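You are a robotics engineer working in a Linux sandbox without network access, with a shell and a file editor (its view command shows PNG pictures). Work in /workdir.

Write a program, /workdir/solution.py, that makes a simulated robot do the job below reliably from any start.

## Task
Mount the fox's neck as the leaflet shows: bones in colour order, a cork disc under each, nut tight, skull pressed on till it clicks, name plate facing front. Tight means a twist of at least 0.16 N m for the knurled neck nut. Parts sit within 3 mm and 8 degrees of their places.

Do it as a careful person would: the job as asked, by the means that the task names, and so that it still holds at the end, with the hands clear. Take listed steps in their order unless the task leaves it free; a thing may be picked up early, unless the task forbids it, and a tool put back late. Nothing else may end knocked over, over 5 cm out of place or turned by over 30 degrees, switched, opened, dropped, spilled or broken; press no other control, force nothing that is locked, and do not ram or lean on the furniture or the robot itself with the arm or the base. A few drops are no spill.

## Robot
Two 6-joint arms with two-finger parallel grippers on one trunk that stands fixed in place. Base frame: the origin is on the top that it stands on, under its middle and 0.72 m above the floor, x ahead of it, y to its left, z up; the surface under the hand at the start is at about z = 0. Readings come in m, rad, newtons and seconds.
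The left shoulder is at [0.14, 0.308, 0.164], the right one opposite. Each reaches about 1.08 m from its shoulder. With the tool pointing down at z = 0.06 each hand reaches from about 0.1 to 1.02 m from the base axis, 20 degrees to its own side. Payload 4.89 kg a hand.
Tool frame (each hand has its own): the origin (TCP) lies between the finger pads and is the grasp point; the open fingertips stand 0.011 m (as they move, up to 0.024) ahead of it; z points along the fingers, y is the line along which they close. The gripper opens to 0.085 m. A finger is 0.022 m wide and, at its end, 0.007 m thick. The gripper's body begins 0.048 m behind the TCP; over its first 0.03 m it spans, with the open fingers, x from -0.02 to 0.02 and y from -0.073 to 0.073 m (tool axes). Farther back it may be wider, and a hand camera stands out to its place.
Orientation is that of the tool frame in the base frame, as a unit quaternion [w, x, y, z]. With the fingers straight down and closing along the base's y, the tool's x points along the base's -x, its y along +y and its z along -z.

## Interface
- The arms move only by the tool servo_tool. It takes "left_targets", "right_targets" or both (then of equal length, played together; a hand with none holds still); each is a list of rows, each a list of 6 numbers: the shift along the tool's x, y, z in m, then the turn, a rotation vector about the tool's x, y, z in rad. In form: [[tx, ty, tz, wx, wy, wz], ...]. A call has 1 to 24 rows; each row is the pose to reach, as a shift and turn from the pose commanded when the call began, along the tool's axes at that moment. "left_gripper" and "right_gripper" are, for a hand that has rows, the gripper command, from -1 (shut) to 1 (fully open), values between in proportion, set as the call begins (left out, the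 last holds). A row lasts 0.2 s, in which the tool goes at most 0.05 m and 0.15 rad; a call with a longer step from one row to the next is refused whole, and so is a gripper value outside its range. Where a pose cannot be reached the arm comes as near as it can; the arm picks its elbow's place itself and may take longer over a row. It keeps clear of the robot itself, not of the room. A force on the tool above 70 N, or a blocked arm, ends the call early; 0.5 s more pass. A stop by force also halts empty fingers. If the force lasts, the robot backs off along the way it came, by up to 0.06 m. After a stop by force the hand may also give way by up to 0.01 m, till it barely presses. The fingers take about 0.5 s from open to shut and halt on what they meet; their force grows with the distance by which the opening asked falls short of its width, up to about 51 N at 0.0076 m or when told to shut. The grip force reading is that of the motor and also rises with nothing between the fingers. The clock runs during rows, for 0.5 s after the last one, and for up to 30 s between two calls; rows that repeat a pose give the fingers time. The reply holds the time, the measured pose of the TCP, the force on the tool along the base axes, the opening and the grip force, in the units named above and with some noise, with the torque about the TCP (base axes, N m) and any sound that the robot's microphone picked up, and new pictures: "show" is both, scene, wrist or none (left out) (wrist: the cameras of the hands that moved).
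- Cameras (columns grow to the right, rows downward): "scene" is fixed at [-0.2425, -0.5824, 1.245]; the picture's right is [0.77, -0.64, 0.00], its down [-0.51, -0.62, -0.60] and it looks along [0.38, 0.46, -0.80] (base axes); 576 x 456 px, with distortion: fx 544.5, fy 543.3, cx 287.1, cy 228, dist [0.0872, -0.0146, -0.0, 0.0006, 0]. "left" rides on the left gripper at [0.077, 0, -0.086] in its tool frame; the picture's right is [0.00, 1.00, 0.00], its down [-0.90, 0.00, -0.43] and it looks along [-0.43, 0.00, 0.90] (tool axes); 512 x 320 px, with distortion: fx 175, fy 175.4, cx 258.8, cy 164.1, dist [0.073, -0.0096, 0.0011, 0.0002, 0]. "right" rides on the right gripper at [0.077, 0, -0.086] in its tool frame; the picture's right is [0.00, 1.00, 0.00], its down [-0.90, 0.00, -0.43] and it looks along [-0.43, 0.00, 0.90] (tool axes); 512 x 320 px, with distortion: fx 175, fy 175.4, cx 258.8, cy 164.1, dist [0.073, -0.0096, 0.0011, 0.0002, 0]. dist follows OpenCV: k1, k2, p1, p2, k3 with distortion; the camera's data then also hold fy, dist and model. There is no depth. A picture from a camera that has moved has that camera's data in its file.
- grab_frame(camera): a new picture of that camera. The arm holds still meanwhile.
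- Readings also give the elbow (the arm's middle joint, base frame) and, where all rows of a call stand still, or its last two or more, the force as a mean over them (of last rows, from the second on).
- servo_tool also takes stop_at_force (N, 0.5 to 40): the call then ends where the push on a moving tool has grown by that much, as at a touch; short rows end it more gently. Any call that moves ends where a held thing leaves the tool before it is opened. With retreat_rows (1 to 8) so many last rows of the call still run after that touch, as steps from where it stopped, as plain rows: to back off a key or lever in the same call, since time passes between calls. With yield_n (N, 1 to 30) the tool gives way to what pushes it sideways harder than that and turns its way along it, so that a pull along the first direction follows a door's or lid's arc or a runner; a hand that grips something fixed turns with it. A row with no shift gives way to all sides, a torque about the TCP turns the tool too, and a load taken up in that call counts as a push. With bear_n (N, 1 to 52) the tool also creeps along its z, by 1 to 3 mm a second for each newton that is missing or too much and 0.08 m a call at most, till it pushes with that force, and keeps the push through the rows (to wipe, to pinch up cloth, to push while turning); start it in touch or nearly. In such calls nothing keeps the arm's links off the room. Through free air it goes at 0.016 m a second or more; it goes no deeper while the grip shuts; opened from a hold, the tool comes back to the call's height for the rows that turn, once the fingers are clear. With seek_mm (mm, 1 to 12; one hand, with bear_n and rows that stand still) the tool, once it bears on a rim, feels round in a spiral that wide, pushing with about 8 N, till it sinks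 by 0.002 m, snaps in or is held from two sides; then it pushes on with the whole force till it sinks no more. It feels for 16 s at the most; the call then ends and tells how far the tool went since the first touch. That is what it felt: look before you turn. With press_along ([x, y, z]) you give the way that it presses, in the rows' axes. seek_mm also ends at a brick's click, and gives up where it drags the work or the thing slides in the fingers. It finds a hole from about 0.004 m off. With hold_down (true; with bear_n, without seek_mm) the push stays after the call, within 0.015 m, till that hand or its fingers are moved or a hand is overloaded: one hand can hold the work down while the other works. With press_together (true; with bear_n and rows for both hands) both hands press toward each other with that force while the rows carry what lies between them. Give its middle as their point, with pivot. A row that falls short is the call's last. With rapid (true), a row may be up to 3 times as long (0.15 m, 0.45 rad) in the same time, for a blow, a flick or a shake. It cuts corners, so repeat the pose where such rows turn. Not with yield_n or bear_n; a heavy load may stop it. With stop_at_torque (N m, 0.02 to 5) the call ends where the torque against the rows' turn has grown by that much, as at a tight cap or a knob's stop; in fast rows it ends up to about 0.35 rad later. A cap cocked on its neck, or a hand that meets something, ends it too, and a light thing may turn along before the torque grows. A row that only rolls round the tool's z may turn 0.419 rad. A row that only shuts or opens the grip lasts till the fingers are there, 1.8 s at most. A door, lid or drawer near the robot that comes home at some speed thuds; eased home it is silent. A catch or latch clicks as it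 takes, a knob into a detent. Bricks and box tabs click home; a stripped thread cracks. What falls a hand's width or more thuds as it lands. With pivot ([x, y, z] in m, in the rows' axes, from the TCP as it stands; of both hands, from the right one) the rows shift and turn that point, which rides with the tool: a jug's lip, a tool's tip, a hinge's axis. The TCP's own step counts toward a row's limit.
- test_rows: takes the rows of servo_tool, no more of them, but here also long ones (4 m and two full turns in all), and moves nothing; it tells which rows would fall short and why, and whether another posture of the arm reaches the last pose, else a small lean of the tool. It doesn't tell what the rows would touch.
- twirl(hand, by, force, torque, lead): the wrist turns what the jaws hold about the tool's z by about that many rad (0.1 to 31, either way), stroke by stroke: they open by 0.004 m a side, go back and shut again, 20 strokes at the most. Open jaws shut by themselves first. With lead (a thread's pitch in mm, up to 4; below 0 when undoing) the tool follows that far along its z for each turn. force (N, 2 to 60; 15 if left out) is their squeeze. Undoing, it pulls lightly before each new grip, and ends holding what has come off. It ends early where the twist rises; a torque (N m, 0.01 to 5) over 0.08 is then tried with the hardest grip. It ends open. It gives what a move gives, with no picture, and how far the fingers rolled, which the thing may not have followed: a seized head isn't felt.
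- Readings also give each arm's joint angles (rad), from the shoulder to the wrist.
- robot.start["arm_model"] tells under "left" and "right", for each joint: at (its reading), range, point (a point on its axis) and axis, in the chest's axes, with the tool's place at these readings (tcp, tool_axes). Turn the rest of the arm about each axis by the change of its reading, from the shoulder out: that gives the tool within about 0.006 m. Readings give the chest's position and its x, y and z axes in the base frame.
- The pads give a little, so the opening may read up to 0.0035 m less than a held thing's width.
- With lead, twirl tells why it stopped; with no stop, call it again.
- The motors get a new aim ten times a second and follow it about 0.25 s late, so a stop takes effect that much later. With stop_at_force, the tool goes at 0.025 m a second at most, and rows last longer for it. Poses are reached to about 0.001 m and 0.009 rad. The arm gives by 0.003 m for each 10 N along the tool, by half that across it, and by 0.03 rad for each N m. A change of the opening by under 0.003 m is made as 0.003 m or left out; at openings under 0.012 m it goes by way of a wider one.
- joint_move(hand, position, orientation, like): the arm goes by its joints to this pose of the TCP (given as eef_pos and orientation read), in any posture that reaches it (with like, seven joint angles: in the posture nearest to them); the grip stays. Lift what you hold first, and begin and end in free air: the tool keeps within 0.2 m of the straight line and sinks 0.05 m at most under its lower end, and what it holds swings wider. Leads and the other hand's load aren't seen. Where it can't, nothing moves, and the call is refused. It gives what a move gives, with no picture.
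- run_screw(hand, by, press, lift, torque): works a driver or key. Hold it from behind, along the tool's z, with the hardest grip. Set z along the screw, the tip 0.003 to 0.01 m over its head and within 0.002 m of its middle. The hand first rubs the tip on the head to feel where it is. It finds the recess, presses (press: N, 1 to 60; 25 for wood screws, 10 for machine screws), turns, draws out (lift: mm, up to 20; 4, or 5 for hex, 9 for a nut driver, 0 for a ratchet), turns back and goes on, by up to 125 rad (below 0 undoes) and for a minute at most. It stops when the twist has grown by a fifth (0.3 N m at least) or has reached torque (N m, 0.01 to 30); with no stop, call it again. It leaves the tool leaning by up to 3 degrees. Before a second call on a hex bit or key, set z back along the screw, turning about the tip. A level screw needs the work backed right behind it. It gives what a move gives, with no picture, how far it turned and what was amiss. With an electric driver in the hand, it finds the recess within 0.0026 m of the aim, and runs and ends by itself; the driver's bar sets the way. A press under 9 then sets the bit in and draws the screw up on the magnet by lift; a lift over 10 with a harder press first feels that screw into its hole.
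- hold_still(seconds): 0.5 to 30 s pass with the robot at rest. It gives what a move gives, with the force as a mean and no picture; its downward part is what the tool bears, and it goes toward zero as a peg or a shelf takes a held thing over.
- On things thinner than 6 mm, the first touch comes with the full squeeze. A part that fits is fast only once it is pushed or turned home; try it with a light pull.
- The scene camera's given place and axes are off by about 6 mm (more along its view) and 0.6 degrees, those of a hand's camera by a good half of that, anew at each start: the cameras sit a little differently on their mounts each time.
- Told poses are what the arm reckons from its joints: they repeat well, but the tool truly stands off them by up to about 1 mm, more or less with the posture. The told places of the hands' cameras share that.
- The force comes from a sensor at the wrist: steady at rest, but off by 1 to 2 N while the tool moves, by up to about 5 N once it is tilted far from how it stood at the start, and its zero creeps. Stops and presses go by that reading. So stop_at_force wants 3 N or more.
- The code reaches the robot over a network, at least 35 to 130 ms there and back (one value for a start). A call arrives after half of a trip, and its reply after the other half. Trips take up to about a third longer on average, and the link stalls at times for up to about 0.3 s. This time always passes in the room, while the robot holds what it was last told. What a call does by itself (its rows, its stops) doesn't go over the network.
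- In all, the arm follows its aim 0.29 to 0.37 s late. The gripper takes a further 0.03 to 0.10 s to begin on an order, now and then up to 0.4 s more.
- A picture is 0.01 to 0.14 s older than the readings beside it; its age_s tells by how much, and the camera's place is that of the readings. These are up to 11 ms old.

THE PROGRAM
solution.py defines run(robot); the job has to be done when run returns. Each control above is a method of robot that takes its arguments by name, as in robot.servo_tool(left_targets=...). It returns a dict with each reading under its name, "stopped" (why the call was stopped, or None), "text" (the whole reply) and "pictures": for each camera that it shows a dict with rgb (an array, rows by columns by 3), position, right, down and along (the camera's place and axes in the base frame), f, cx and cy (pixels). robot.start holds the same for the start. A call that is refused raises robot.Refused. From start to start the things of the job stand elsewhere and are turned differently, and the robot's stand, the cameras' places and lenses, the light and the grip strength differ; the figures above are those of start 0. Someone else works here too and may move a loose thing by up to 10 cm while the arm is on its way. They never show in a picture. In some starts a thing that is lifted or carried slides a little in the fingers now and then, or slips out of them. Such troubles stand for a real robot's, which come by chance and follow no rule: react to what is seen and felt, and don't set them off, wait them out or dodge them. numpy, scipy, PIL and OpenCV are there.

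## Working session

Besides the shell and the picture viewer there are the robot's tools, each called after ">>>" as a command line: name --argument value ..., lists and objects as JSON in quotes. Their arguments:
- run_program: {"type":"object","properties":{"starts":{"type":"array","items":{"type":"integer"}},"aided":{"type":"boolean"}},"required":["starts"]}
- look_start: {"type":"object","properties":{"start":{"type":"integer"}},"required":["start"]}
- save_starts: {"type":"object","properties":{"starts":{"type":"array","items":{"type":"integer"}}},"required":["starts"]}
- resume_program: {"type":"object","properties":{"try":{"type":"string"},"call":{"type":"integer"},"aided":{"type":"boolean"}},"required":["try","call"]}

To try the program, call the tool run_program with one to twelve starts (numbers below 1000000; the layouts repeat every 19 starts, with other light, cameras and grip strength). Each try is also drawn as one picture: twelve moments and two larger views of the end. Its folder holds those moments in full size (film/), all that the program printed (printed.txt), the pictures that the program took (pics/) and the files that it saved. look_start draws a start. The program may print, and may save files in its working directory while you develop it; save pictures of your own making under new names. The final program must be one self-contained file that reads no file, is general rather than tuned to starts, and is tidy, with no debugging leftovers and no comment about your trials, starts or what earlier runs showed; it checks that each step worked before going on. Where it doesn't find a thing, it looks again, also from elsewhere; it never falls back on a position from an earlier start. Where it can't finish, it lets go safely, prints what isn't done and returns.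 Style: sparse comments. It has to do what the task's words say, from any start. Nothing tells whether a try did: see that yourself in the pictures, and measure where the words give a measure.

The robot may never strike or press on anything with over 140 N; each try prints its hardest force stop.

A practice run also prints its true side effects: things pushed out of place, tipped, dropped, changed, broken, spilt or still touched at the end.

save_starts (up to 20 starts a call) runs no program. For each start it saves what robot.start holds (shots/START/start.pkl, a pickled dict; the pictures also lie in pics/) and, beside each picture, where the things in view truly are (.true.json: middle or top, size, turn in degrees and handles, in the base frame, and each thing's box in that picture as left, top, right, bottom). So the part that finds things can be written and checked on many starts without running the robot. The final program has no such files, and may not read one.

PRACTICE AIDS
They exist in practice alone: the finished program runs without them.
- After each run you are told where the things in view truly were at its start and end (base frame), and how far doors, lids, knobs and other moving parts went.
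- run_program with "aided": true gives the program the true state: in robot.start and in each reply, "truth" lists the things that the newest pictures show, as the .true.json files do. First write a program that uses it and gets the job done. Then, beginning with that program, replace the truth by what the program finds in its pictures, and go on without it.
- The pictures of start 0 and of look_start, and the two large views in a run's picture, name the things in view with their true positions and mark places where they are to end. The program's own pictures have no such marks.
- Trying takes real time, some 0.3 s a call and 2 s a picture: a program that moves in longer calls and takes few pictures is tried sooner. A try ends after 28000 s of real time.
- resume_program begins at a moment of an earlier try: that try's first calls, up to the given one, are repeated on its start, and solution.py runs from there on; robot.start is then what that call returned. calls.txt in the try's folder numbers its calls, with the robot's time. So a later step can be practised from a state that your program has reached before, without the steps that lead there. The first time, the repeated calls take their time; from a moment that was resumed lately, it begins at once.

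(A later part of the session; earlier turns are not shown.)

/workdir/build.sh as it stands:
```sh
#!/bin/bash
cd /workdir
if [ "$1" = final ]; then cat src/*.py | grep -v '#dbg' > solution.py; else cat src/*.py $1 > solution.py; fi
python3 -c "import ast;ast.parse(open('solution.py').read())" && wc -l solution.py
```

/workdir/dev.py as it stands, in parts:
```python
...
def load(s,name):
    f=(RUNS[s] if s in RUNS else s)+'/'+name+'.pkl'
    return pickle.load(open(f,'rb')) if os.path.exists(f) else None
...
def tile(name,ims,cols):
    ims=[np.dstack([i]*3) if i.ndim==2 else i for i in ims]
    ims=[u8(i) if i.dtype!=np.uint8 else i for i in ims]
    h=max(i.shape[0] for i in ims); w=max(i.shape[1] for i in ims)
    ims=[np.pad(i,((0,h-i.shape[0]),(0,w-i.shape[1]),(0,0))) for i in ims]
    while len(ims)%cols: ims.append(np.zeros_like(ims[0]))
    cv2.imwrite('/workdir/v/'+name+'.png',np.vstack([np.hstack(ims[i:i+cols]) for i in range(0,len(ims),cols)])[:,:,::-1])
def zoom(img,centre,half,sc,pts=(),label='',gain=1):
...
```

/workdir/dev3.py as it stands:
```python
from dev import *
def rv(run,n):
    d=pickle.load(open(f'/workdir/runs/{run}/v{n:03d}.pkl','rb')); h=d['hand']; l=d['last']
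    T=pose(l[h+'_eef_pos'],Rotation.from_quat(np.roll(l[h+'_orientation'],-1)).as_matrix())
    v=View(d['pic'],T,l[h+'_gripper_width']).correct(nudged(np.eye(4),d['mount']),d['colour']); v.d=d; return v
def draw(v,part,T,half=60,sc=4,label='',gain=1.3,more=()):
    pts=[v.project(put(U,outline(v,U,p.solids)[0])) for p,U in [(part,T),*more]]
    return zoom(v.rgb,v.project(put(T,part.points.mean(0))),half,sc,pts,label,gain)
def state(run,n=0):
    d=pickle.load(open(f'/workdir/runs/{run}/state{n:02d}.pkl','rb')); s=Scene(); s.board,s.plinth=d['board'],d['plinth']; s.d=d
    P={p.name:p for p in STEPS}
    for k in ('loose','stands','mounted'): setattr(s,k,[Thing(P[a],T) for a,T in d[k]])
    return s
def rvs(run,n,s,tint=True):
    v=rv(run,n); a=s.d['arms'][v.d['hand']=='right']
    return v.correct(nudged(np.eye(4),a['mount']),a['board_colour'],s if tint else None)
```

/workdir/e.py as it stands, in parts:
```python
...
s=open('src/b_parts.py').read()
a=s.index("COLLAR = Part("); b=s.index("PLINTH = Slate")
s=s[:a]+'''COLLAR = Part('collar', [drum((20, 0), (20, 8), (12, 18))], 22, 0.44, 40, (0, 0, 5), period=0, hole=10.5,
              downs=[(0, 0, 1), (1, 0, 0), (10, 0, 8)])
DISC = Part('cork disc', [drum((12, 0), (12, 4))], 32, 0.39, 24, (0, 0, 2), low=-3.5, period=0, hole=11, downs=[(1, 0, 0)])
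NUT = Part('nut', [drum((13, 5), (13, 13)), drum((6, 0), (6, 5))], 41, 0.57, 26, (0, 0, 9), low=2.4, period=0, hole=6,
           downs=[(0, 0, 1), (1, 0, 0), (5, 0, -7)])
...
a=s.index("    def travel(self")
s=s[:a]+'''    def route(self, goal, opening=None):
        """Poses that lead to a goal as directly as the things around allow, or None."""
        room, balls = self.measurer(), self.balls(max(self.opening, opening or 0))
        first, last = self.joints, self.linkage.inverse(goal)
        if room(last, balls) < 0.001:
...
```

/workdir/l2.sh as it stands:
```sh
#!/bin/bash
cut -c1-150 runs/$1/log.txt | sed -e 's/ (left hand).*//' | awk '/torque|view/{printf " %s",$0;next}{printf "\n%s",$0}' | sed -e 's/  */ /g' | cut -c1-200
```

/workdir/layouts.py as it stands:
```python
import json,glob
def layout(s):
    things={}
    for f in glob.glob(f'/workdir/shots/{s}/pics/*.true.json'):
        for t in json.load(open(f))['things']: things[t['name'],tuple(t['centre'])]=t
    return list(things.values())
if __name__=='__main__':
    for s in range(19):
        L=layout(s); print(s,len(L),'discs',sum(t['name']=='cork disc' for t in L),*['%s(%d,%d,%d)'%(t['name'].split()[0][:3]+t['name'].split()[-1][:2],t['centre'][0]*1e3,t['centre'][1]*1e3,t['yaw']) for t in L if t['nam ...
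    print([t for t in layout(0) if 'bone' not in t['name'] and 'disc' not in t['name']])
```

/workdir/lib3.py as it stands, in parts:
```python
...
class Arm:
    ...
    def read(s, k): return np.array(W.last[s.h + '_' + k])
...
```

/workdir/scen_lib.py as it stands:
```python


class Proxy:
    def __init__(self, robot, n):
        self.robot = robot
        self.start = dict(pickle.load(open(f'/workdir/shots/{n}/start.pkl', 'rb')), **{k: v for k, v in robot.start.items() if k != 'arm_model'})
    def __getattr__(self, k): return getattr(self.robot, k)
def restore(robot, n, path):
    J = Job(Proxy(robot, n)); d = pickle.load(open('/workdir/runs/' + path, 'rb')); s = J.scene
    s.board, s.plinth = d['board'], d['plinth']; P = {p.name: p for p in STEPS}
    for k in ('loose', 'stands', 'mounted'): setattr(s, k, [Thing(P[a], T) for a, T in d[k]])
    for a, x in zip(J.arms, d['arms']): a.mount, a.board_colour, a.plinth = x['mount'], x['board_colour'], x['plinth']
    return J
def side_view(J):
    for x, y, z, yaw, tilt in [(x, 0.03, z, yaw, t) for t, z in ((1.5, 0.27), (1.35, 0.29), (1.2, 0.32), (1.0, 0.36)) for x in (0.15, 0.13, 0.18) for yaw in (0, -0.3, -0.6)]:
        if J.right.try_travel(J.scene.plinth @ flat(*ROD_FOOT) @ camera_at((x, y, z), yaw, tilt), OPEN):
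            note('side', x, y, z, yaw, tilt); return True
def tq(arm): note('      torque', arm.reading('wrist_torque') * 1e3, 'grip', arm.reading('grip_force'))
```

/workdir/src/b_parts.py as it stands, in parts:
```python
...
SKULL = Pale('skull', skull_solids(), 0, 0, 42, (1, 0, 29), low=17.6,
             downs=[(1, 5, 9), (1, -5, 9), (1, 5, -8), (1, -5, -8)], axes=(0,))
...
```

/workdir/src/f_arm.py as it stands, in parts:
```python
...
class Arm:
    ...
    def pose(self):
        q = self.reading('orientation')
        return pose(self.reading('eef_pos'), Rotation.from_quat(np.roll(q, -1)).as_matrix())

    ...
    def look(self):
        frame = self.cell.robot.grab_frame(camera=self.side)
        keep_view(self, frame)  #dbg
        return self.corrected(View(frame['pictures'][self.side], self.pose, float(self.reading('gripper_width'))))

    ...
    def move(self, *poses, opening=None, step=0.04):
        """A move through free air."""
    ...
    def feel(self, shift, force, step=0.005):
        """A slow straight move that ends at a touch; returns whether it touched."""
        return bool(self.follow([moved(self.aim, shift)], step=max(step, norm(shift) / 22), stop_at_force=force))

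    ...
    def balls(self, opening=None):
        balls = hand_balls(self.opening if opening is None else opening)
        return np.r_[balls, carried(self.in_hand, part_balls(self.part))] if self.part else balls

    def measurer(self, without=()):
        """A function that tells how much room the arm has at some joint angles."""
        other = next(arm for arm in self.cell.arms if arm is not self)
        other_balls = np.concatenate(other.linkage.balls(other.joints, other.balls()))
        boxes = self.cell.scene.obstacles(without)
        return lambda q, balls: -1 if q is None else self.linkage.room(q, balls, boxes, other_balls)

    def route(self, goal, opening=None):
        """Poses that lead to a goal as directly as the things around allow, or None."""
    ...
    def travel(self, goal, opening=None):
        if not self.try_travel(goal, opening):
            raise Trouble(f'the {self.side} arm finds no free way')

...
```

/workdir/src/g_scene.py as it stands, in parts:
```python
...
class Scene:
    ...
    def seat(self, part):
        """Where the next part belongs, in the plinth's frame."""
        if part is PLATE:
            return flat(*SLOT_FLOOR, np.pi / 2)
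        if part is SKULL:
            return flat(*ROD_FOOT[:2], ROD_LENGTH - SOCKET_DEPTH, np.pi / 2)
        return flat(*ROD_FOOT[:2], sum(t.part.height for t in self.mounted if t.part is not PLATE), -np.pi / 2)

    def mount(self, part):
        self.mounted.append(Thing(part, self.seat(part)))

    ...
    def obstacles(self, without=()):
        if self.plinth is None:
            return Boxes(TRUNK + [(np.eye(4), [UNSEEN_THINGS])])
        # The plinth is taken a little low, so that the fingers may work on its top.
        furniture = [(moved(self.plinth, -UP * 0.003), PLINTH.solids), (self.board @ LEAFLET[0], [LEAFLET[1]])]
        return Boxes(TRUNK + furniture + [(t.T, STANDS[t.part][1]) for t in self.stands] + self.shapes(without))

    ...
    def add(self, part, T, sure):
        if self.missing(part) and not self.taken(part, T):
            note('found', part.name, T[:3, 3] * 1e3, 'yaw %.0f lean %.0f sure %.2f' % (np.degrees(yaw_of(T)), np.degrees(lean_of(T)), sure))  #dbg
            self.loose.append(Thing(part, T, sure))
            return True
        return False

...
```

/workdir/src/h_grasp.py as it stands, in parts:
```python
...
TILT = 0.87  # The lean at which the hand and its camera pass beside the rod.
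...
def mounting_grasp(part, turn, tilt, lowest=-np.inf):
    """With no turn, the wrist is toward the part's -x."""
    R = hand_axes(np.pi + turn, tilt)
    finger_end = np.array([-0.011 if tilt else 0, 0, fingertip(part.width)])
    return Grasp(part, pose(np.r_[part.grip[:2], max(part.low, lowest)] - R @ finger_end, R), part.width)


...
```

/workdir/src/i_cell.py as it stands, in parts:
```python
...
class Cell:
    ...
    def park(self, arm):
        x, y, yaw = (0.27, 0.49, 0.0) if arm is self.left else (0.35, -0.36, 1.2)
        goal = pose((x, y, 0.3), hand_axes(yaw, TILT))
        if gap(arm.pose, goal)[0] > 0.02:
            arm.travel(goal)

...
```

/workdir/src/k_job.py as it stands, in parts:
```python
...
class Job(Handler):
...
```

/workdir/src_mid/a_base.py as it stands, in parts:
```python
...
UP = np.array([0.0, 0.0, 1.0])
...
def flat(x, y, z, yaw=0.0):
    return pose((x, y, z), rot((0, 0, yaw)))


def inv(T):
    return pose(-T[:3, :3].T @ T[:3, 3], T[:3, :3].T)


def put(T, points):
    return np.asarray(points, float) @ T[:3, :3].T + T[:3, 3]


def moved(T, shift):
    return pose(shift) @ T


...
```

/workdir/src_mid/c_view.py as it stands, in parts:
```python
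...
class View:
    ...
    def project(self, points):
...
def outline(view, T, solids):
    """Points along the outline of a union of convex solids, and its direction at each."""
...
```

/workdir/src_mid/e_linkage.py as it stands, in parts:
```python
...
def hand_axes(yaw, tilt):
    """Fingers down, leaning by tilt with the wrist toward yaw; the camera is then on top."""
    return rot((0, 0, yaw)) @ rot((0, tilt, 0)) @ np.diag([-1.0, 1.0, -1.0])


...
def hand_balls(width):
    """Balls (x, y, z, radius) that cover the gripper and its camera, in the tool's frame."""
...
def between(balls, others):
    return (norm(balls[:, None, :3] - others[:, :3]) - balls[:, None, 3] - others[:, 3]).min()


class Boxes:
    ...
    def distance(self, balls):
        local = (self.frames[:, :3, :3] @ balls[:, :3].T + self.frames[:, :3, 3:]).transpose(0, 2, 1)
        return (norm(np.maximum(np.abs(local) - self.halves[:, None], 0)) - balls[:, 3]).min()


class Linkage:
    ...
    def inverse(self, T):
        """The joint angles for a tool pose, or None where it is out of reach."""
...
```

>>> resume_program --try "019_start6" --call 112

```text
start 6: the program crashed; ended at 256 s after 20 calls; force stops 0; side effects: none; picture: runs/020_start6/film.png
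truly, at the start (base frame, m): slate plinth middle [0.29, 0.11, 0.126], turned -90.0 degrees; wooden collar middle [0.415, 0.084, 0.018], turned 4.0 degrees; cork disc middle [0.22, 0.275, 0.02], turned -90.0 degrees; purple neck bone middle [0.367, -0.401, 0.018], turned -90.0 degrees; cork disc middle [0.22, 0.335, 0.02], turned -90.0 degrees; blue neck bone middle [0.31, -0.293, 0.018], turned -93.0 degrees; cork disc middle [0.22, 0.395, 0.02], turned -90.0 degrees; teal neck bone middle [0.443, -0.305, 0.018], turned -90.0 degrees; cork disc middle [0.28, 0.275, 0.02], turned -90.0 degrees; green neck bone middle [0.215, -0.303, 0.018], turned -90.0 degrees; cork disc middle [0.28, 0.335, 0.02], turned -90.0 degrees; yellow neck bone middle [0.367, -0.302, 0.018], turned -90.0 degrees; cork disc middle [0.28, 0.395, 0.02], turned -90.0 degrees; orange neck bone middle [0.215, -0.389, 0.018], turned -90.0 degrees; cork disc middle [0.34, 0.275, 0.02], turned -90.0 degrees; red neck bone middle [0.215, -0.206, 0.018], turned -90.0 degrees
truly, at the end (base frame, m): slate plinth middle [0.289, 0.109, 0.126], turned -91.0 degrees; wooden collar middle [0.394, 0.037, 0.018], turned -4.0 degrees; cork disc middle [0.22, 0.275, 0.02], turned -90.0 degrees; purple neck bone middle [0.367, -0.401, 0.018], turned -90.0 degrees; cork disc middle [0.22, 0.335, 0.02], turned -90.0 degrees; blue neck bone middle [0.31, -0.293, 0.018], turned -93.0 degrees; cork disc middle [0.22, 0.395, 0.02], turned -90.0 degrees; teal neck bone middle [0.443, -0.305, 0.018], turned -90.0 degrees; cork disc middle [0.28, 0.275, 0.02], turned -90.0 degrees; green neck bone middle [0.215, -0.303, 0.018], turned -90.0 degrees; cork disc middle [0.28, 0.335, 0.02], turned -90.0 degrees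; yellow neck bone middle [0.367, -0.302, 0.018], turned -90.0 degrees; cork disc middle [0.28, 0.395, 0.02], turned -90.0 degrees; orange neck bone middle [0.215, -0.389, 0.018], turned -90.0 degrees; cork disc middle [0.34, 0.275, 0.02], turned -90.0 degrees; red neck bone middle [0.215, -0.206, 0.018], turned -90.0 degrees
Traceback (most recent call last):
  File "solution.py", line 1887, in run
    L.move(moved(L.pose, UP * 0.001)); L.grip(0.055); L.move(moved(tool, UP * 0.02))
    ~~~~~~^^^^^^^^^^^^^^^^^^^^^^^^^^^
  File "solution.py", line 948, in move
    raise Trouble(f'the {self.side} arm did not get where it should')
<run_path>.Trouble: the left arm did not get where it should
```

```bash
cd /workdir && ./l2.sh 020_start6 | sed -e 's/ l [0-9]* T//' -e 's/e \[[^]]*\]//' | cut -c1-110
```

```text
LOW 0.008 0.037
 230.8 [299.4 86.8 290.3]  F [-0.6 0.4 0.7] w 54.8
 232.4 [298.7 86.2 301. ]  F [-0.5 0.2 2.5] w 0.0 stopped in row 3
 233.8 [298.7 86.3 301. ]  F [0.1 0.5 0.9] w 0.0
 235.0 [298.8 86.3 300.9]  F [-0.8 1.2 7.6] w 0.0
 236.2 [298.8 86.3 300.8]  F [-2. 1.8 15.4] w 0.0
 237.3 [298.8 86.3 300.8]  F [-2.9 2.7 22.8] w 0.0
 238.7 [298.9 86.3 300.7]  F [-3.8 3.2 30.3] w 0.0
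 239.9 [298.9 86.2 300.7]  F [-5.1 3.9 37.5] w 0.0
 241.1 [298.9 86.2 300.6]  F [-5.9 4.5 44.9] w 0.0
 242.3 [299. 86.2 300.6]  F [-6.7 5.2 52.6] w 0.0
 243.4 [298.9 86.2 301.5]  F [0.1 0.6 0.5] w 0.0
 245.2 [299. 86.3 301.6]  F [0.1 0.5 0.4] w 55.6
 246.4 [298.7 87.4 310.3]  F [-0.2 -0.2 0. ] w 55.6
LOW 0.008 0.035
 247.8 [299.1 86.9 288.4]  F [-0.8 0.4 0.5] w 55.6
 250.0 [298.5 86.8 300.8]  F [-4.9 1. 32.3] w 0.0
 251.4 [298.5 86.8 300.8]  F [-5.1 1. 32.2] w 0.0
 252.6 [298.6 86.7 300.7]  F [-7.8 2.7 38.9] w 0.0
 253.7 [298.7 86.7 300.7]  F [-9. 3.3 46.5] w 0.0
 254.9 [298.8 86.6 300.7]  F [-9.9 4. 53.7] w 0.0
 256.1 [298.7 86.7 301.3]  F [-0.2 0. 0.6] w 0.0 stopped in row 2
```

```bash
cd /workdir && cat mock.py | head -50; cat > t6.py <<'E'
from dev3 import *
note=lambda *a:None
class Rb: pass
for n in (6,7,11):
    r=Rb(); r.start=pickle.load(open(f'shots/{n}/start.pkl','rb'))
    J=Job(r); J.scene=s=state('017_start7',19); L,R=J.arms
    s.loose=[]; s.mount(SKULL); seat=s.plinth@s.mounted[-1].T
    def setq(arm,T):
        q=arm.linkage.inverse(T); a=np.array(J.reply[arm.side+'_joint angles'],float); a[arm.linkage.real]=q; J.reply[arm.side+'_joint angles']=a; arm.aim=T
    setq(L,seat@mounting_grasp(SKULL,0,0).T); L.opening=0.042
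    room=R.measurer()
    if n!=6: continue
    for yaw in np.radians(range(-150,-29,15)):
        out=[]
        for roll in (1,-1):
            for tilt in (np.pi/2,1.4):
                w=0.06
                T=seat@pose((0.075,0,0.003+w/2),hand_axes(yaw,tilt))@flat(0,0,0,roll*np.pi/2)
                q=R.linkage.inverse(T)
                out.append('none' if q is None else '%.0f %s'%(room(q,hand_balls(w))*1e3,np.degrees(q).round().astype(int)))
        print(int(np.degrees(yaw)),out)
E
python3 t6.py 2>&1 | head -20
```

```text
"""Kinematic dry run of the job (no vision, no contacts)."""
import dev,sys,pickle,time,types
from dev import *
from layouts import layout
DEF={'purple':(367,-401),'blue':(291,-308),'teal':(443,-305),'green':(215,-303),'yellow':(367,-302),'orange':(215,-389),'red':(215,-206),'pink':(291,-386)}
def world(s):
    L={t['name']:t for t in layout(s)}; out=[]
    def at(part,name,c,yaw,z):
        t=L.get(name); 
        if t: c=np.array(t['centre'][:2])*1e3; yaw=t['yaw']
        mid=(part.points.min(0)+part.points.max(0))/2*[1,0,0]
        return Thing(part,flat(c[0]*MM,c[1]*MM,z,np.radians(yaw))@pose(-mid))
    for b in BONES: n=b.name.split()[0]; out.append(at(b,n+' neck bone',DEF[n],-90,.009))
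    out.append(at(COLLAR,'wooden collar',(400,350),0,.009)); out.append(at(NUT,'',(440,0),0,.009))
    out.append(at(SKULL,'',(430,187),-90,.012)); out.append(at(PLATE,'',(192,110),90,.014))
    for x,y in [(220,275),(220,335),(220,395),(280,275),(280,335),(280,395),(340,275),(340,335)]: out.append(at(DISC,'',(x,y),0,.018))
    return out
class Robot:
    def __init__(s,n):
        s.start=pickle.load(open(f'shots/{n}/start.pkl','rb')); s.state={k:v for k,v in s.start.items() if k!='pictures'}; s.state.update(text='',stopped=None,right_wrist_torque=[0,0,0]); s.calls=0
    def servo_tool(s,**o):
        arm=next(a for a in s.job.arms if a.side+'_targets' in o); rows=np.array(o[arm.side+'_targets']); prev=np.eye(4); s.calls+=1
        assert len(rows)<=24
        for r in rows:
            T=pose(r[:3],rot(r[3:])); d,t=gap(prev,T); prev=T
            assert d<=.05 and t<=.15,(d,t)
            s.state['time_s']+=max(.2,d/.025 if 'stop_at_force' in o else 0)
            q=arm.linkage.inverse(arm.aim@T)
            if q is None: print('   UNREACHABLE',arm.side,(arm.aim@T)[:3,3]); continue
            old=np.array(s.state[arm.side+'_joint angles'])[arm.linkage.real]
            if np.abs(q-old).max()>.45: print('   JUMP',arm.side,q-old)
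            full=np.zeros(7); full[arm.linkage.real]=q; s.state[arm.side+'_joint angles']=full
        T=arm.aim@T; s.state['time_s']+=.6
        s.state[arm.side+'_eef_pos']=T[:3,3]; s.state[arm.side+'_orientation']=np.roll(Rotation.from_matrix(T[:3,:3]).as_quat(),1)
        w=arm.opening
        if getattr(s,'near',None) is not None and w<s.near: w=s.near-.001
        s.state[arm.side+'_gripper_width']=w
        return dict(s.state)
    def twirl(s,**o): return dict(s.state,stopped='the twist rose',text='stopped: twist')
class Dry(Job):
    def find_furniture(self,views):
        if self.scene.plinth is None:
            self.scene.board=flat(.33,0,.009); self.scene.plinth=flat(.29,.11,.033); self.scene.loose=world(self.n)
            self.scene.stands=[Thing(t.part,t.T) for t in self.scene.loose if t.part in STANDS]
            if self.edit: self.edit(self.scene)
        return True
    def take(self,thing,arm,grasp):
        self.robot.near=grasp.width; return Job.take(self,thing,arm,grasp)
    def touch(self,arm,surface,opening):
        self.robot.near=None; self.floor=surface[2,3]+fingertip(opening); r=Job.touch(self,arm,surface,opening); self.floor=None; self.clicked=True; return r
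-150 ['none', 'none', 'none', 'none']
-135 ['none', 'none', 'none', 'none']
-119 ['-17 [33 37 73 21 27 90]', '-26 [ 33  31  79  41  28 109]', '-12 [ 33  37  73  21  27 -90]', '-21 [ 33  31  79  41  28 -71]']
-105 ['1 [36 46 58 14 39 90]', '-5 [ 36  40  63  28  39 102]', '-2 [ 36  46  58  14  39 -90]', '-13 [ 36  40  63  28  39 -78]']
-90 ['9 [40 55 41  6 50 90]', '1 [40 50 46 18 51 98]', '9 [ 40  55  41   6  50 -90]', '1 [ 40  50  46  18  51 -82]']
-75 ['8 [44 67 17 -5 61 90]', '-0 [44 60 25  7 61 95]', '8 [ 44  67  17  -5  61 -90]', '-0 [ 44  60  25   7  61 -85]']
-59 ['none', 'none', 'none', 'none']
-45 ['none', 'none', 'none', 'none']
-29 ['none', 'none', 'none', 'none']
```

```bash
cd /workdir && python3 - <<'E'
s=open('t6.py').read()
s=s[:s.index("    for yaw in np.radians")]+'''
    for yaw in np.radians(range(-120,-59,10)):
        out=[]
        for x in (0.06,0.075,0.09):
            for low,back in ((0.004,0.005),(0.03,0.005),(0.03,0.06)):
                T=seat@pose((x,0,0.001-low),hand_axes(yaw,np.pi/2))@pose((0,0,-back))
                q=R.linkage.inverse(T)
                out.append('none' if q is None else '%.0f'%(room(q,hand_balls(0))*1e3))
        print(int(np.degrees(yaw)),out)
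    setq(R,pose((0.35,-0.36,0.3),hand_axes(1.2,TILT))); R.opening=0
    for low,back in ((0.03,0.005),(0.03,0.06)):
        r=R.route(seat@pose((0.075,0,0.001-low),hand_axes(-1.65,np.pi/2))@pose((0,0,-back)),0); print(r and np.array([T[:3,3]*1e3 for T in r[::3]]).round())
'''
open('t6.py','w').write(s)
E
python3 t6.py 2>&1 | head -40
```

```text
-119 ['-15', '-9', '-7', '-12', '-3', '-7', '-6', '5', '-7']
-110 ['-10', '0', '-25', '-5', '8', '-25', '3', '14', '-25']
-100 ['-4', '4', '-36', '4', '3', '-36', '5', '1', '-37']
-90 ['1', '-3', '-41', '6', '-4', '-42', '6', '-5', '-42']
-80 ['6', '-4', 'none', '7', '-5', 'none', '7', '-6', 'none']
-70 ['6', '1', 'none', 'none', 'none', 'none', 'none', 'none', 'none']
-59 ['none', 'none', 'none', 'none', 'none', 'none', 'none', 'none', 'none']
None
None
```

```bash
cd /workdir && python3 - <<'E'
s=open('t6.py').read()
s=s[:s.index("    for yaw in np.radians")]+'''
    for yaw in np.radians(range(-130,-95,5)):
        out=[]
        for x in (0.08,0.09,0.11,0.135):
            for low in (0.004,0.02,0.04):
                T=seat@pose((x,0,0.001-low),hand_axes(yaw,np.pi/2))@pose((0,0,-0.008))
                q=R.linkage.inverse(T)
                out.append('none' if q is None else '%.0f'%(room(q,hand_balls(0))*1e3))
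        print(int(np.degrees(yaw)),out,q is not None and np.degrees(q).round())
    setq(R,pose((0.35,-0.36,0.3),hand_axes(1.2,TILT))); R.opening=0
    for yaw in (-1.85,-1.95,-2.05):
      for x in (0.135,0.15):
        r=R.route(seat@pose((x,0,-0.02),hand_axes(yaw,np.pi/2))@pose((0,0,-0.008)),0); print(yaw,x,r and np.array([T[:3,3]*1e3 for T in r[::4]]).round().tolist())
'''
open('t6.py','w').write(s)
E
python3 t6.py 2>&1 | head -40; python3 - <<'E'
import json
for n in (0,6,11):
  for t in json.load(open(f'/workdir/shots/{n}/pics/000_scene.true.json')) if 0 else []: pass
from layouts import layout
seen=set()
for s in range(19):
    for t in layout(s):
        if t['name'] not in seen and ('bone' not in t['name']): seen.add(t['name']); print(s,t)
E
```

```text
-130 ['-16', '-16', '-7', '-14', '-13', '-5', 'none', 'none', 'none', 'none', 'none', 'none'] False
-125 ['-13', '-9', '-1', '-10', '-5', '2', '-3', '8', '13', '3', '17', '29'] [36. 45. 72. 27. 19.  0.]
-119 ['-10', '-1', '5', '-5', '4', '10', '3', '13', '20', '4', '18', '19'] [37. 47. 67. 24. 23.  0.]
-115 ['-5', '6', '11', '1', '12', '14', '6', '19', '12', '6', '20', '9'] [38. 50. 61. 21. 27.  0.]
-110 ['-1', '10', '7', '5', '15', '6', '7', '15', '4', '8', '13', '1'] [38. 54. 55. 19. 31.  0.]
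-105 ['4', '11', '-0', '5', '10', '-1', '7', '8', '-3', '10', '6', '-5'] [39. 57. 49. 15. 35.  0.]
-100 ['6', '6', '-6', '6', '5', '-7', '7', '3', '-9', '10', '1', '-11'] [40. 61. 41. 12. 39.  0.]
-1.85 0.135 None
-1.85 0.15 None
-1.95 0.135 None
-1.95 0.15 None
-2.05 0.135 None
-2.05 0.15 [[350.0, -360.0, 300.0], [388.0, -329.0, 293.0], [435.0, -265.0, 285.0], [455.0, -132.0, 277.0], [426.0, 10.0, 266.0], [367.0, 140.0, 243.0], [309.0, 226.0, 211.0]]
0 {'name': 'slate plinth', 'centre': [0.29, 0.11, 0.126], 'size': [0.2, 0.12, 0.233], 'yaw': -90.0, 'tilt': 0, 'foot_top_z': [0.009, 0.242], 'box': [-25, -13, 97, 68]}
0 {'name': 'wooden collar', 'centre': [0.363, 0.394, 0.018], 'size': [0.04, 0.038, 0.018], 'yaw': -58.0, 'tilt': 0, 'foot_top_z': [0.009, 0.027], 'box': [182, 68, 204, 90]}
0 {'name': 'cork disc', 'centre': [0.22, 0.275, 0.02], 'size': [0.024, 0.024, 0.004], 'yaw': -90.0, 'tilt': 0, 'foot_top_z': [0.018, 0.022]}
1 {'name': 'fox name plate', 'centre': [0.192, 0.11, 0.029], 'size': [0.056, 0.005, 0.029], 'yaw': -90.0, 'tilt': 0, 'foot_top_z': [0.014, 0.043]}
8 {'name': 'knurled neck nut', 'centre': [0.44, 0.0, 0.016], 'size': [0.026, 0.025, 0.013], 'yaw': -90.0, 'tilt': 0, 'foot_top_z': [0.009, 0.022], 'box': [-21, 79, -17, 89]}
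8 {'name': 'vixen skull', 'centre': [0.43, 0.187, 0.035], 'size': [0.125, 0.073, 0.045], 'yaw': -90.0, 'tilt': 0, 'foot_top_z': [0.012, 0.057], 'box': [22, 53, 114, 102]}
8 {'name': 'fox neck leaflet', 'centre': [0.595, 0.25, 0.133], 'size': [0.42, 0.193, 0.265], 'yaw': -90.0, 'tilt': 0, 'foot_top_z': [0.0, 0.265], 'box': [-23, 113, 236, 293]}
8 {'name': 'fox neck board', 'centre': [0.33, 0.0, 0.013], 'size': [0.9, 0.32, 0.025], 'yaw': -90.0, 'tilt': 0, 'foot_top_z': [0.0, 0.025], 'box': [-25, -13, 226, 114]}
```

View /workdir/start0/pics/000_scene.png

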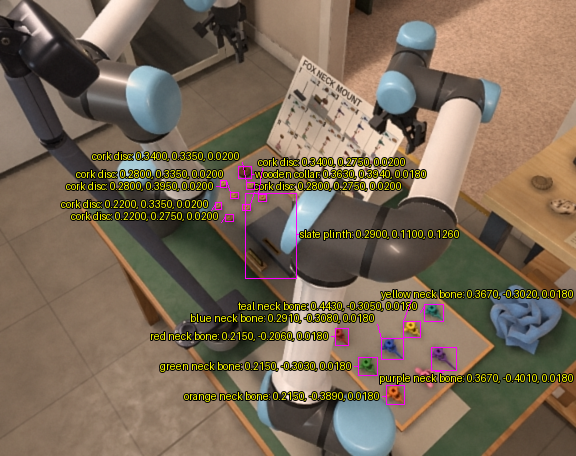

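```bash
cd /workdir && cat > scen2.py <<'E'
def run(robot):
    J = restore(robot, 6, '017_start6/state00.pkl'); L, R = J.arms; s = J.scene
    s.loose = [t for t in s.loose if t.part is not SKULL]
    seat = R.plinth @ s.seat(SKULL)
    L.opening = 0.06; s.mount(SKULL)
    R.move(R.aim @ pose((0, 0, -0.03))); J.park(R)
    def shelf(x, z, back=0.005): return seat @ pose((x, 0, z - 0.011), hand_axes(-2.0, np.pi / 2)) @ pose((0, 0, -back))
    R.travel(shelf(0.09, -0.005, 0.05), 0); R.look()
    for x in (0.1, 0.09, 0.08, 0.07):
        R.move(shelf(x, -0.005), step=0.01); R.feel(UP * 0.03, 3, 0.0015)
        note('JAW', x, (put(inv(seat), R.pose[:3, 3]) + UP * 0.011) * 1e3); R.look()
        R.move(shelf(x, -0.005), step=0.01)
E
./build.sh "scen_lib.py scen2.py"
```

```text
1887 solution.py
```

>>> resume_program --try "019_start6" --call 112

```text
start 6: the program crashed; ended at 235 s after 2 calls; force stops 0; side effects: none; picture: runs/021_start6/film.png
truly, at the start (base frame, m): slate plinth middle [0.29, 0.11, 0.126], turned -90.0 degrees; wooden collar middle [0.415, 0.084, 0.018], turned 4.0 degrees; cork disc middle [0.22, 0.275, 0.02], turned -90.0 degrees; purple neck bone middle [0.367, -0.401, 0.018], turned -90.0 degrees; cork disc middle [0.22, 0.335, 0.02], turned -90.0 degrees; blue neck bone middle [0.31, -0.293, 0.018], turned -93.0 degrees; cork disc middle [0.22, 0.395, 0.02], turned -90.0 degrees; teal neck bone middle [0.443, -0.305, 0.018], turned -90.0 degrees; cork disc middle [0.28, 0.275, 0.02], turned -90.0 degrees; green neck bone middle [0.215, -0.303, 0.018], turned -90.0 degrees; cork disc middle [0.28, 0.335, 0.02], turned -90.0 degrees; yellow neck bone middle [0.367, -0.302, 0.018], turned -90.0 degrees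; cork disc middle [0.28, 0.395, 0.02], turned -90.0 degrees; orange neck bone middle [0.215, -0.389, 0.018], turned -90.0 degrees; cork disc middle [0.34, 0.275, 0.02], turned -90.0 degrees; red neck bone middle [0.215, -0.206, 0.018], turned -90.0 degrees
truly, at the end (base frame, m): slate plinth middle [0.289, 0.109, 0.126], turned -91.0 degrees; wooden collar middle [0.394, 0.037, 0.018], turned -4.0 degrees; cork disc middle [0.22, 0.275, 0.02], turned -90.0 degrees; purple neck bone middle [0.367, -0.401, 0.018], turned -90.0 degrees; cork disc middle [0.22, 0.335, 0.02], turned -90.0 degrees; blue neck bone middle [0.31, -0.293, 0.018], turned -93.0 degrees; cork disc middle [0.22, 0.395, 0.02], turned -90.0 degrees; teal neck bone middle [0.443, -0.305, 0.018], turned -90.0 degrees; cork disc middle [0.28, 0.275, 0.02], turned -90.0 degrees; green neck bone middle [0.215, -0.303, 0.018], turned -90.0 degrees; cork disc middle [0.28, 0.335, 0.02], turned -90.0 degrees; yellow neck bone middle [0.367, -0.302, 0.018], turned -90.0 degrees; cork disc middle [0.28, 0.395, 0.02], turned -90.0 degrees; orange neck bone middle [0.215, -0.389, 0.018], turned -90.0 degrees; cork disc middle [0.34, 0.275, 0.02], turned -90.0 degrees; red neck bone middle [0.215, -0.206, 0.018], turned -90.0 degrees
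Traceback (most recent call last):
  File "solution.py", line 1883, in run
    R.travel(shelf(0.09, -0.005, 0.05), 0); R.look()
    ~~~~~~~~^^^^^^^^^^^^^^^^^^^^^^^^^^^^^^
  File "solution.py", line 1040, in travel
    raise Trouble(f'the {self.side} arm finds no free way')
<run_path>.Trouble: the right arm finds no free way
```

```bash
cd /workdir && ./l2.sh 021_start6 | cut -c1-130
```

```text
 230.6 r 2 T [444. 110.7 183. ] e [ 0.5 -0.6 -0.6] F [-0.8 -1. -1. ] w 85.3
 234.8 r 17 T [ 348.5 -360.2 299.9] e [-1.5 -0.2 -0.1] F [ 3.6 -0.5 -3.4] w 85.3
```

```bash
cd /workdir && python3 - <<'E'
s=open('t6.py').read()
s=s[:s.index("    for yaw in np.radians")]+'''
    setq(R,pose((0.35,-0.36,0.3),hand_axes(1.2,TILT))); R.opening=0
    other=np.concatenate(L.linkage.balls(L.joints,L.balls())); boxes=s.obstacles()
    def parts(T):
        q=R.linkage.inverse(T)
        if q is None: return 'none'
        links=R.linkage.balls(q,hand_balls(0)); moving,wrist=np.concatenate(links[1:]),np.concatenate(links[3:5])
        return (np.array([boxes.distance(links[5]),boxes.distance(links[2])-.03,boxes.distance(wrist)-.018,between(moving,other)-.02,between(links[5],links[2])])*1e3).round().astype(int).tolist(), int(np.degrees(q[4]))
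    for yaw in (-1.9,-2.0,-2.1):
      for x in (0.08,0.095):
        def shelf(z,back): return seat@pose((x,0,z-0.011),hand_axes(yaw,np.pi/2))@pose((0,0,-back))
        print(yaw,x,parts(shelf(0.005,0.005)),parts(shelf(-0.005,0.005)),parts(shelf(-0.005,0.05)),parts(shelf(0.005,0.05)),[R.route(shelf(z,b),0) is not None for z in (-0.005,0.005) for b in (0.04,0.05)])
'''
open('t6.py','w').write(s)
E
python3 t6.py 2>&1 | head -40
```

```text
-1.9 0.08 ([6, 26, 27, 1, 114], 35) ([13, 21, 22, 8, 114], 35) ([22, -9, -12, 24, 113], 38) ([13, -3, -6, 19, 113], 38) [False, False, False, False]
-1.9 0.095 ([6, 25, 26, 11, 114], 34) ([15, 19, 20, 16, 114], 34) ([25, -11, -12, 32, 113], 37) ([17, -4, -6, 27, 113], 37) [False, False, False, False]
-2.0 0.08 ([4, 36, 36, -4, 115], 31) ([7, 30, 31, 4, 115], 31) ([21, 2, -3, 18, 114], 34) ([13, 8, 3, 12, 114], 34) [False, False, False, False]
-2.0 0.095 ([5, 34, 35, 3, 116], 29) ([14, 28, 29, 10, 116], 29) ([24, 0, -3, 25, 115], 33) ([16, 6, 3, 20, 115], 33) [False, False, False, False]
-2.1 0.08 ([2, 47, 46, -8, 117], 26) ([1, 41, 40, -4, 117], 26) ([18, 15, 8, 12, 116], 29) ([12, 21, 14, 6, 116], 29) [False, False, True, True]
-2.1 0.095 ([3, 45, 46, -3, 117], 25) ([6, 39, 40, 4, 117], 25) ([23, 13, 8, 18, 116], 28) ([15, 19, 14, 13, 116], 28) [False, False, True, False]
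```

```bash
cd /workdir && python3 - <<'E'
s=open('t6.py').read()
s=s[:s.index("    for yaw in (-1.9")]+'''
    for roll in (0,np.pi):
     for tilt in (np.pi/2,1.45):
      for yaw in (-1.8,-1.9,-2.0,-2.1):
        x=0.09
        def shelf(z,back): return seat@pose((x,0,z),hand_axes(yaw,tilt))@pose((-0.011,0,-back))@flat(0,0,0,roll)
        print('%.1f %.2f'%(roll,tilt),yaw,parts(shelf(0.008,0.008)),parts(shelf(0.0,0.045)),[R.route(shelf(0,b),0) is not None for b in (0.04,0.05)])
'''
open('t6.py','w').write(s)
E
python3 t6.py 2>&1 | head -40
```

```text
0.0 1.57 -1.8 ([6, 17, 18, 13, 112], 39) ([18, -12, -11, 31, 112], 41) [False, False]
0.0 1.57 -1.9 ([5, 25, 26, 7, 114], 35) ([18, -4, -5, 24, 113], 37) [False, False]
0.0 1.57 -2.0 ([3, 34, 35, 1, 115], 30) ([17, 6, 4, 18, 115], 33) [False, False]
0.0 1.57 -2.1 ([2, 45, 45, -5, 117], 25) ([17, 19, 15, 11, 116], 28) [True, False]
0.0 1.45 -1.8 ([1, 48, 40, 10, 112], 40) ([16, 24, 9, 28, 111], 42) [False, False]
0.0 1.45 -1.9 ([1, 56, 46, 4, 114], 35) ([16, 31, 16, 21, 113], 38) [True, False]
0.0 1.45 -2.0 ([0, 66, 54, -4, 115], 31) ([15, 42, 25, 14, 114], 33) [True, True]
0.0 1.45 -2.1 ([-2, 79, 63, -11, 117], 26) ([12, 55, 35, 7, 116], 29) [True, True]
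3.1 1.57 -1.8 none none [False, False]
3.1 1.57 -1.9 none none [False, False]
3.1 1.57 -2.0 none none [False, False]
3.1 1.57 -2.1 none none [False, False]
3.1 1.45 -1.8 ([1, 48, 40, 10, 112], 40) ([16, 24, 9, 28, 111], 42) [False, False]
3.1 1.45 -1.9 ([1, 56, 46, 4, 114], 35) ([16, 31, 16, 21, 113], 38) [True, False]
3.1 1.45 -2.0 ([0, 66, 54, -4, 115], 31) ([15, 42, 25, 14, 114], 33) [True, True]
3.1 1.45 -2.1 ([-2, 79, 63, -11, 117], 26) ([12, 55, 35, 7, 116], 29) [True, True]
```

```bash
cd /workdir && cat > scen2.py <<'E'
def run(robot):
    J = restore(robot, 6, '017_start6/state00.pkl'); L, R = J.arms; s = J.scene
    s.loose = [t for t in s.loose if t.part is not SKULL]
    seat = R.plinth @ s.seat(SKULL)
    L.opening = 0.06; s.mount(SKULL)
    R.move(R.aim @ pose((0, 0, -0.03))); J.park(R)
    def shelf(x, z, back=0.008): return seat @ pose((x, 0, z), hand_axes(-2.0, 1.47)) @ pose((-0.011, 0, -back))
    R.travel(shelf(0.09, -0.003, 0.045), 0); R.look()
    for x in (0.1, 0.09, 0.08, 0.07):
        R.move(shelf(x, -0.003), step=0.01); R.feel(UP * 0.03, 3, 0.0015)
        note('JAW', x, put(inv(seat) @ R.pose, (0.011, 0, 0.008)) * 1e3); R.look()
        R.move(shelf(x, -0.003), step=0.01)
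E
./build.sh "scen_lib.py scen2.py"; python3 - <<'E'
s=open('t6.py').read()
s=s[:s.index("    for roll in")]+'''
    def shelf(x, z, back=0.008): return seat @ pose((x, 0, z), hand_axes(-2.0, 1.47)) @ pose((-0.011, 0, -back))
    for dz in (0,0.056):
        setq(L,moved(seat@mounting_grasp(SKULL,0,0).T,UP*dz)); print(R.route(shelf(0.09,-0.003,0.045),0) is not None)
'''
open('t6.py','w').write(s)
E
python3 t6.py
```

```text
1887 solution.py
True
True
```

>>> resume_program --try "019_start6" --call 112

```text
start 6: the program ran to its end; ended at 261 s after 21 calls; force stops 0; side effects: none; picture: runs/022_start6/film.png
truly, at the start (base frame, m): slate plinth middle [0.29, 0.11, 0.126], turned -90.0 degrees; wooden collar middle [0.415, 0.084, 0.018], turned 4.0 degrees; cork disc middle [0.22, 0.275, 0.02], turned -90.0 degrees; purple neck bone middle [0.367, -0.401, 0.018], turned -90.0 degrees; cork disc middle [0.22, 0.335, 0.02], turned -90.0 degrees; blue neck bone middle [0.31, -0.293, 0.018], turned -93.0 degrees; cork disc middle [0.22, 0.395, 0.02], turned -90.0 degrees; teal neck bone middle [0.443, -0.305, 0.018], turned -90.0 degrees; cork disc middle [0.28, 0.275, 0.02], turned -90.0 degrees; green neck bone middle [0.215, -0.303, 0.018], turned -90.0 degrees; cork disc middle [0.28, 0.335, 0.02], turned -90.0 degrees; yellow neck bone middle [0.367, -0.302, 0.018], turned -90.0 degrees; cork disc middle [0.28, 0.395, 0.02], turned -90.0 degrees; orange neck bone middle [0.215, -0.389, 0.018], turned -90.0 degrees; cork disc middle [0.34, 0.275, 0.02], turned -90.0 degrees; red neck bone middle [0.215, -0.206, 0.018], turned -90.0 degrees
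truly, at the end (base frame, m): slate plinth middle [0.289, 0.109, 0.126], turned -91.0 degrees; wooden collar middle [0.394, 0.037, 0.018], turned -4.0 degrees; cork disc middle [0.22, 0.275, 0.02], turned -90.0 degrees; purple neck bone middle [0.367, -0.401, 0.018], turned -90.0 degrees; cork disc middle [0.22, 0.335, 0.02], turned -90.0 degrees; blue neck bone middle [0.31, -0.293, 0.018], turned -93.0 degrees; cork disc middle [0.22, 0.395, 0.02], turned -90.0 degrees; teal neck bone middle [0.443, -0.305, 0.018], turned -90.0 degrees; cork disc middle [0.28, 0.275, 0.02], turned -90.0 degrees; green neck bone middle [0.215, -0.303, 0.018], turned -90.0 degrees; cork disc middle [0.28, 0.335, 0.02], turned -90.0 degrees; yellow neck bone middle [0.367, -0.302, 0.018], turned -90.0 degrees; cork disc middle [0.28, 0.395, 0.02], turned -90.0 degrees; orange neck bone middle [0.215, -0.389, 0.018], turned -90.0 degrees; cork disc middle [0.34, 0.275, 0.02], turned -90.0 degrees; red neck bone middle [0.215, -0.206, 0.018], turned -90.0 degrees
```

```bash
cd /workdir && ./l2.sh 022_start6 | cut -c1-130; python3 - <<'E'
from dev3 import *
s=state('017_start6'); T=s.d['arms'][1]['plinth']@s.seat(SKULL)
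ims=[]
for n in (1,3):
    v=rv('022_start6',n); ims.append(zoom(v.rgb,(256,160),(256,160),1.6,[v.project(put(T,outline(v,T,SKULL.solids)[0]))[::3]],str(n),1.1))
tile('a',ims,2)
E
```

```text
 230.6 r 2 T [444. 110.7 183. ] e [ 0.5 -0.6 -0.6] F [-0.8 -1. -1. ] w 85.3
 234.8 r 17 T [ 348.5 -360.2 299.9] e [-1.5 -0.2 -0.1] F [ 3.6 -0.5 -3.4] w 85.3
 241.1 r 24 T [343.2 151. 221.8] e [1.2 0.4 0.3] F [-0.2 -1.5 0.6] w 0.0
 242.1 r 1 T [343.2 150.8 221.9] e [1.2 0.2 0.4] F [-0.1 -1.5 0.7] w 0.0 view v001
 244.2 r 6 T [309.4 176.1 218.5] e [ 0.7 -0. 0.7] F [-0.2 -0.5 0.3] w 0.0
 246.3 r 22 T [309.3 176.6 225.4] e [ 0.4 0.5 -22.7] F [-0.1 -1.4 -1. ] w 0.0 3 stopped in row 7 (right hand): the force on the to
JAW 0.1 [100.5 -0.6 4.6] view v002
 247.7 r 2 T [309.4 176.6 218.5] e [0.7 0.5 0.7] F [ 0. -1.1 0. ] w 0.0
 249.1 r 3 T [308.7 166.8 217.5] e [ 0.1 0.7 -0.3] F [ 0. -0.9 -0.2] w 0.0
 251.0 r 22 T [308.8 166.8 223.5] e [ 0.2 0.4 -24.2] F [ 0.5 -0.8 0. ] w 0.0 3 stopped in row 6 (right hand): the force on the too
JAW 0.09 [90.6 -0.2 2.7] view v003
 252.4 r 2 T [308.7 166.6 217.7] e [ 0.1 0.5 -0.1] F [-0.5 -0.9 0.4] w 0.0
 253.7 r 3 T [308.3 156.4 217.6] e [-0.2 0.3 -0.2] F [ 0.2 -0.5 -0.3] w 0.0
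 255.5 r 22 T [308.2 156.6 222.2] e [ -0.2 0.4 -25.5] F [ 0.1 -0.6 -1.5] w 0.0 3 stopped in row 6 (right hand): the force on the t
JAW 0.08 [80.4 0.3 1.4] view v004
 256.9 r 2 T [308.4 156.6 218.2] e [-0.1 0.5 0.4] F [-0.1 -1. 0.5] w 0.0
 258.2 r 3 T [308.4 145.3 217.5] e [-0.1 -0.8 -0.3] F [-0.5 -0.9 0.2] w 0.0
 259.9 r 22 T [308.2 145.6 221.4] e [ -0.2 -0.3 -26.3] F [-0.2 -1.8 -0.6] w 0.0 3 stopped in row 5 (right hand): the force on the 
JAW 0.07 [69.4 0.3 0.6] view v005
 261.2 r 2 T [308.2 146.1 217.5] e [-0.3 -0. -0.3] F [ 0. -1.2 0. ] w 0.0
```

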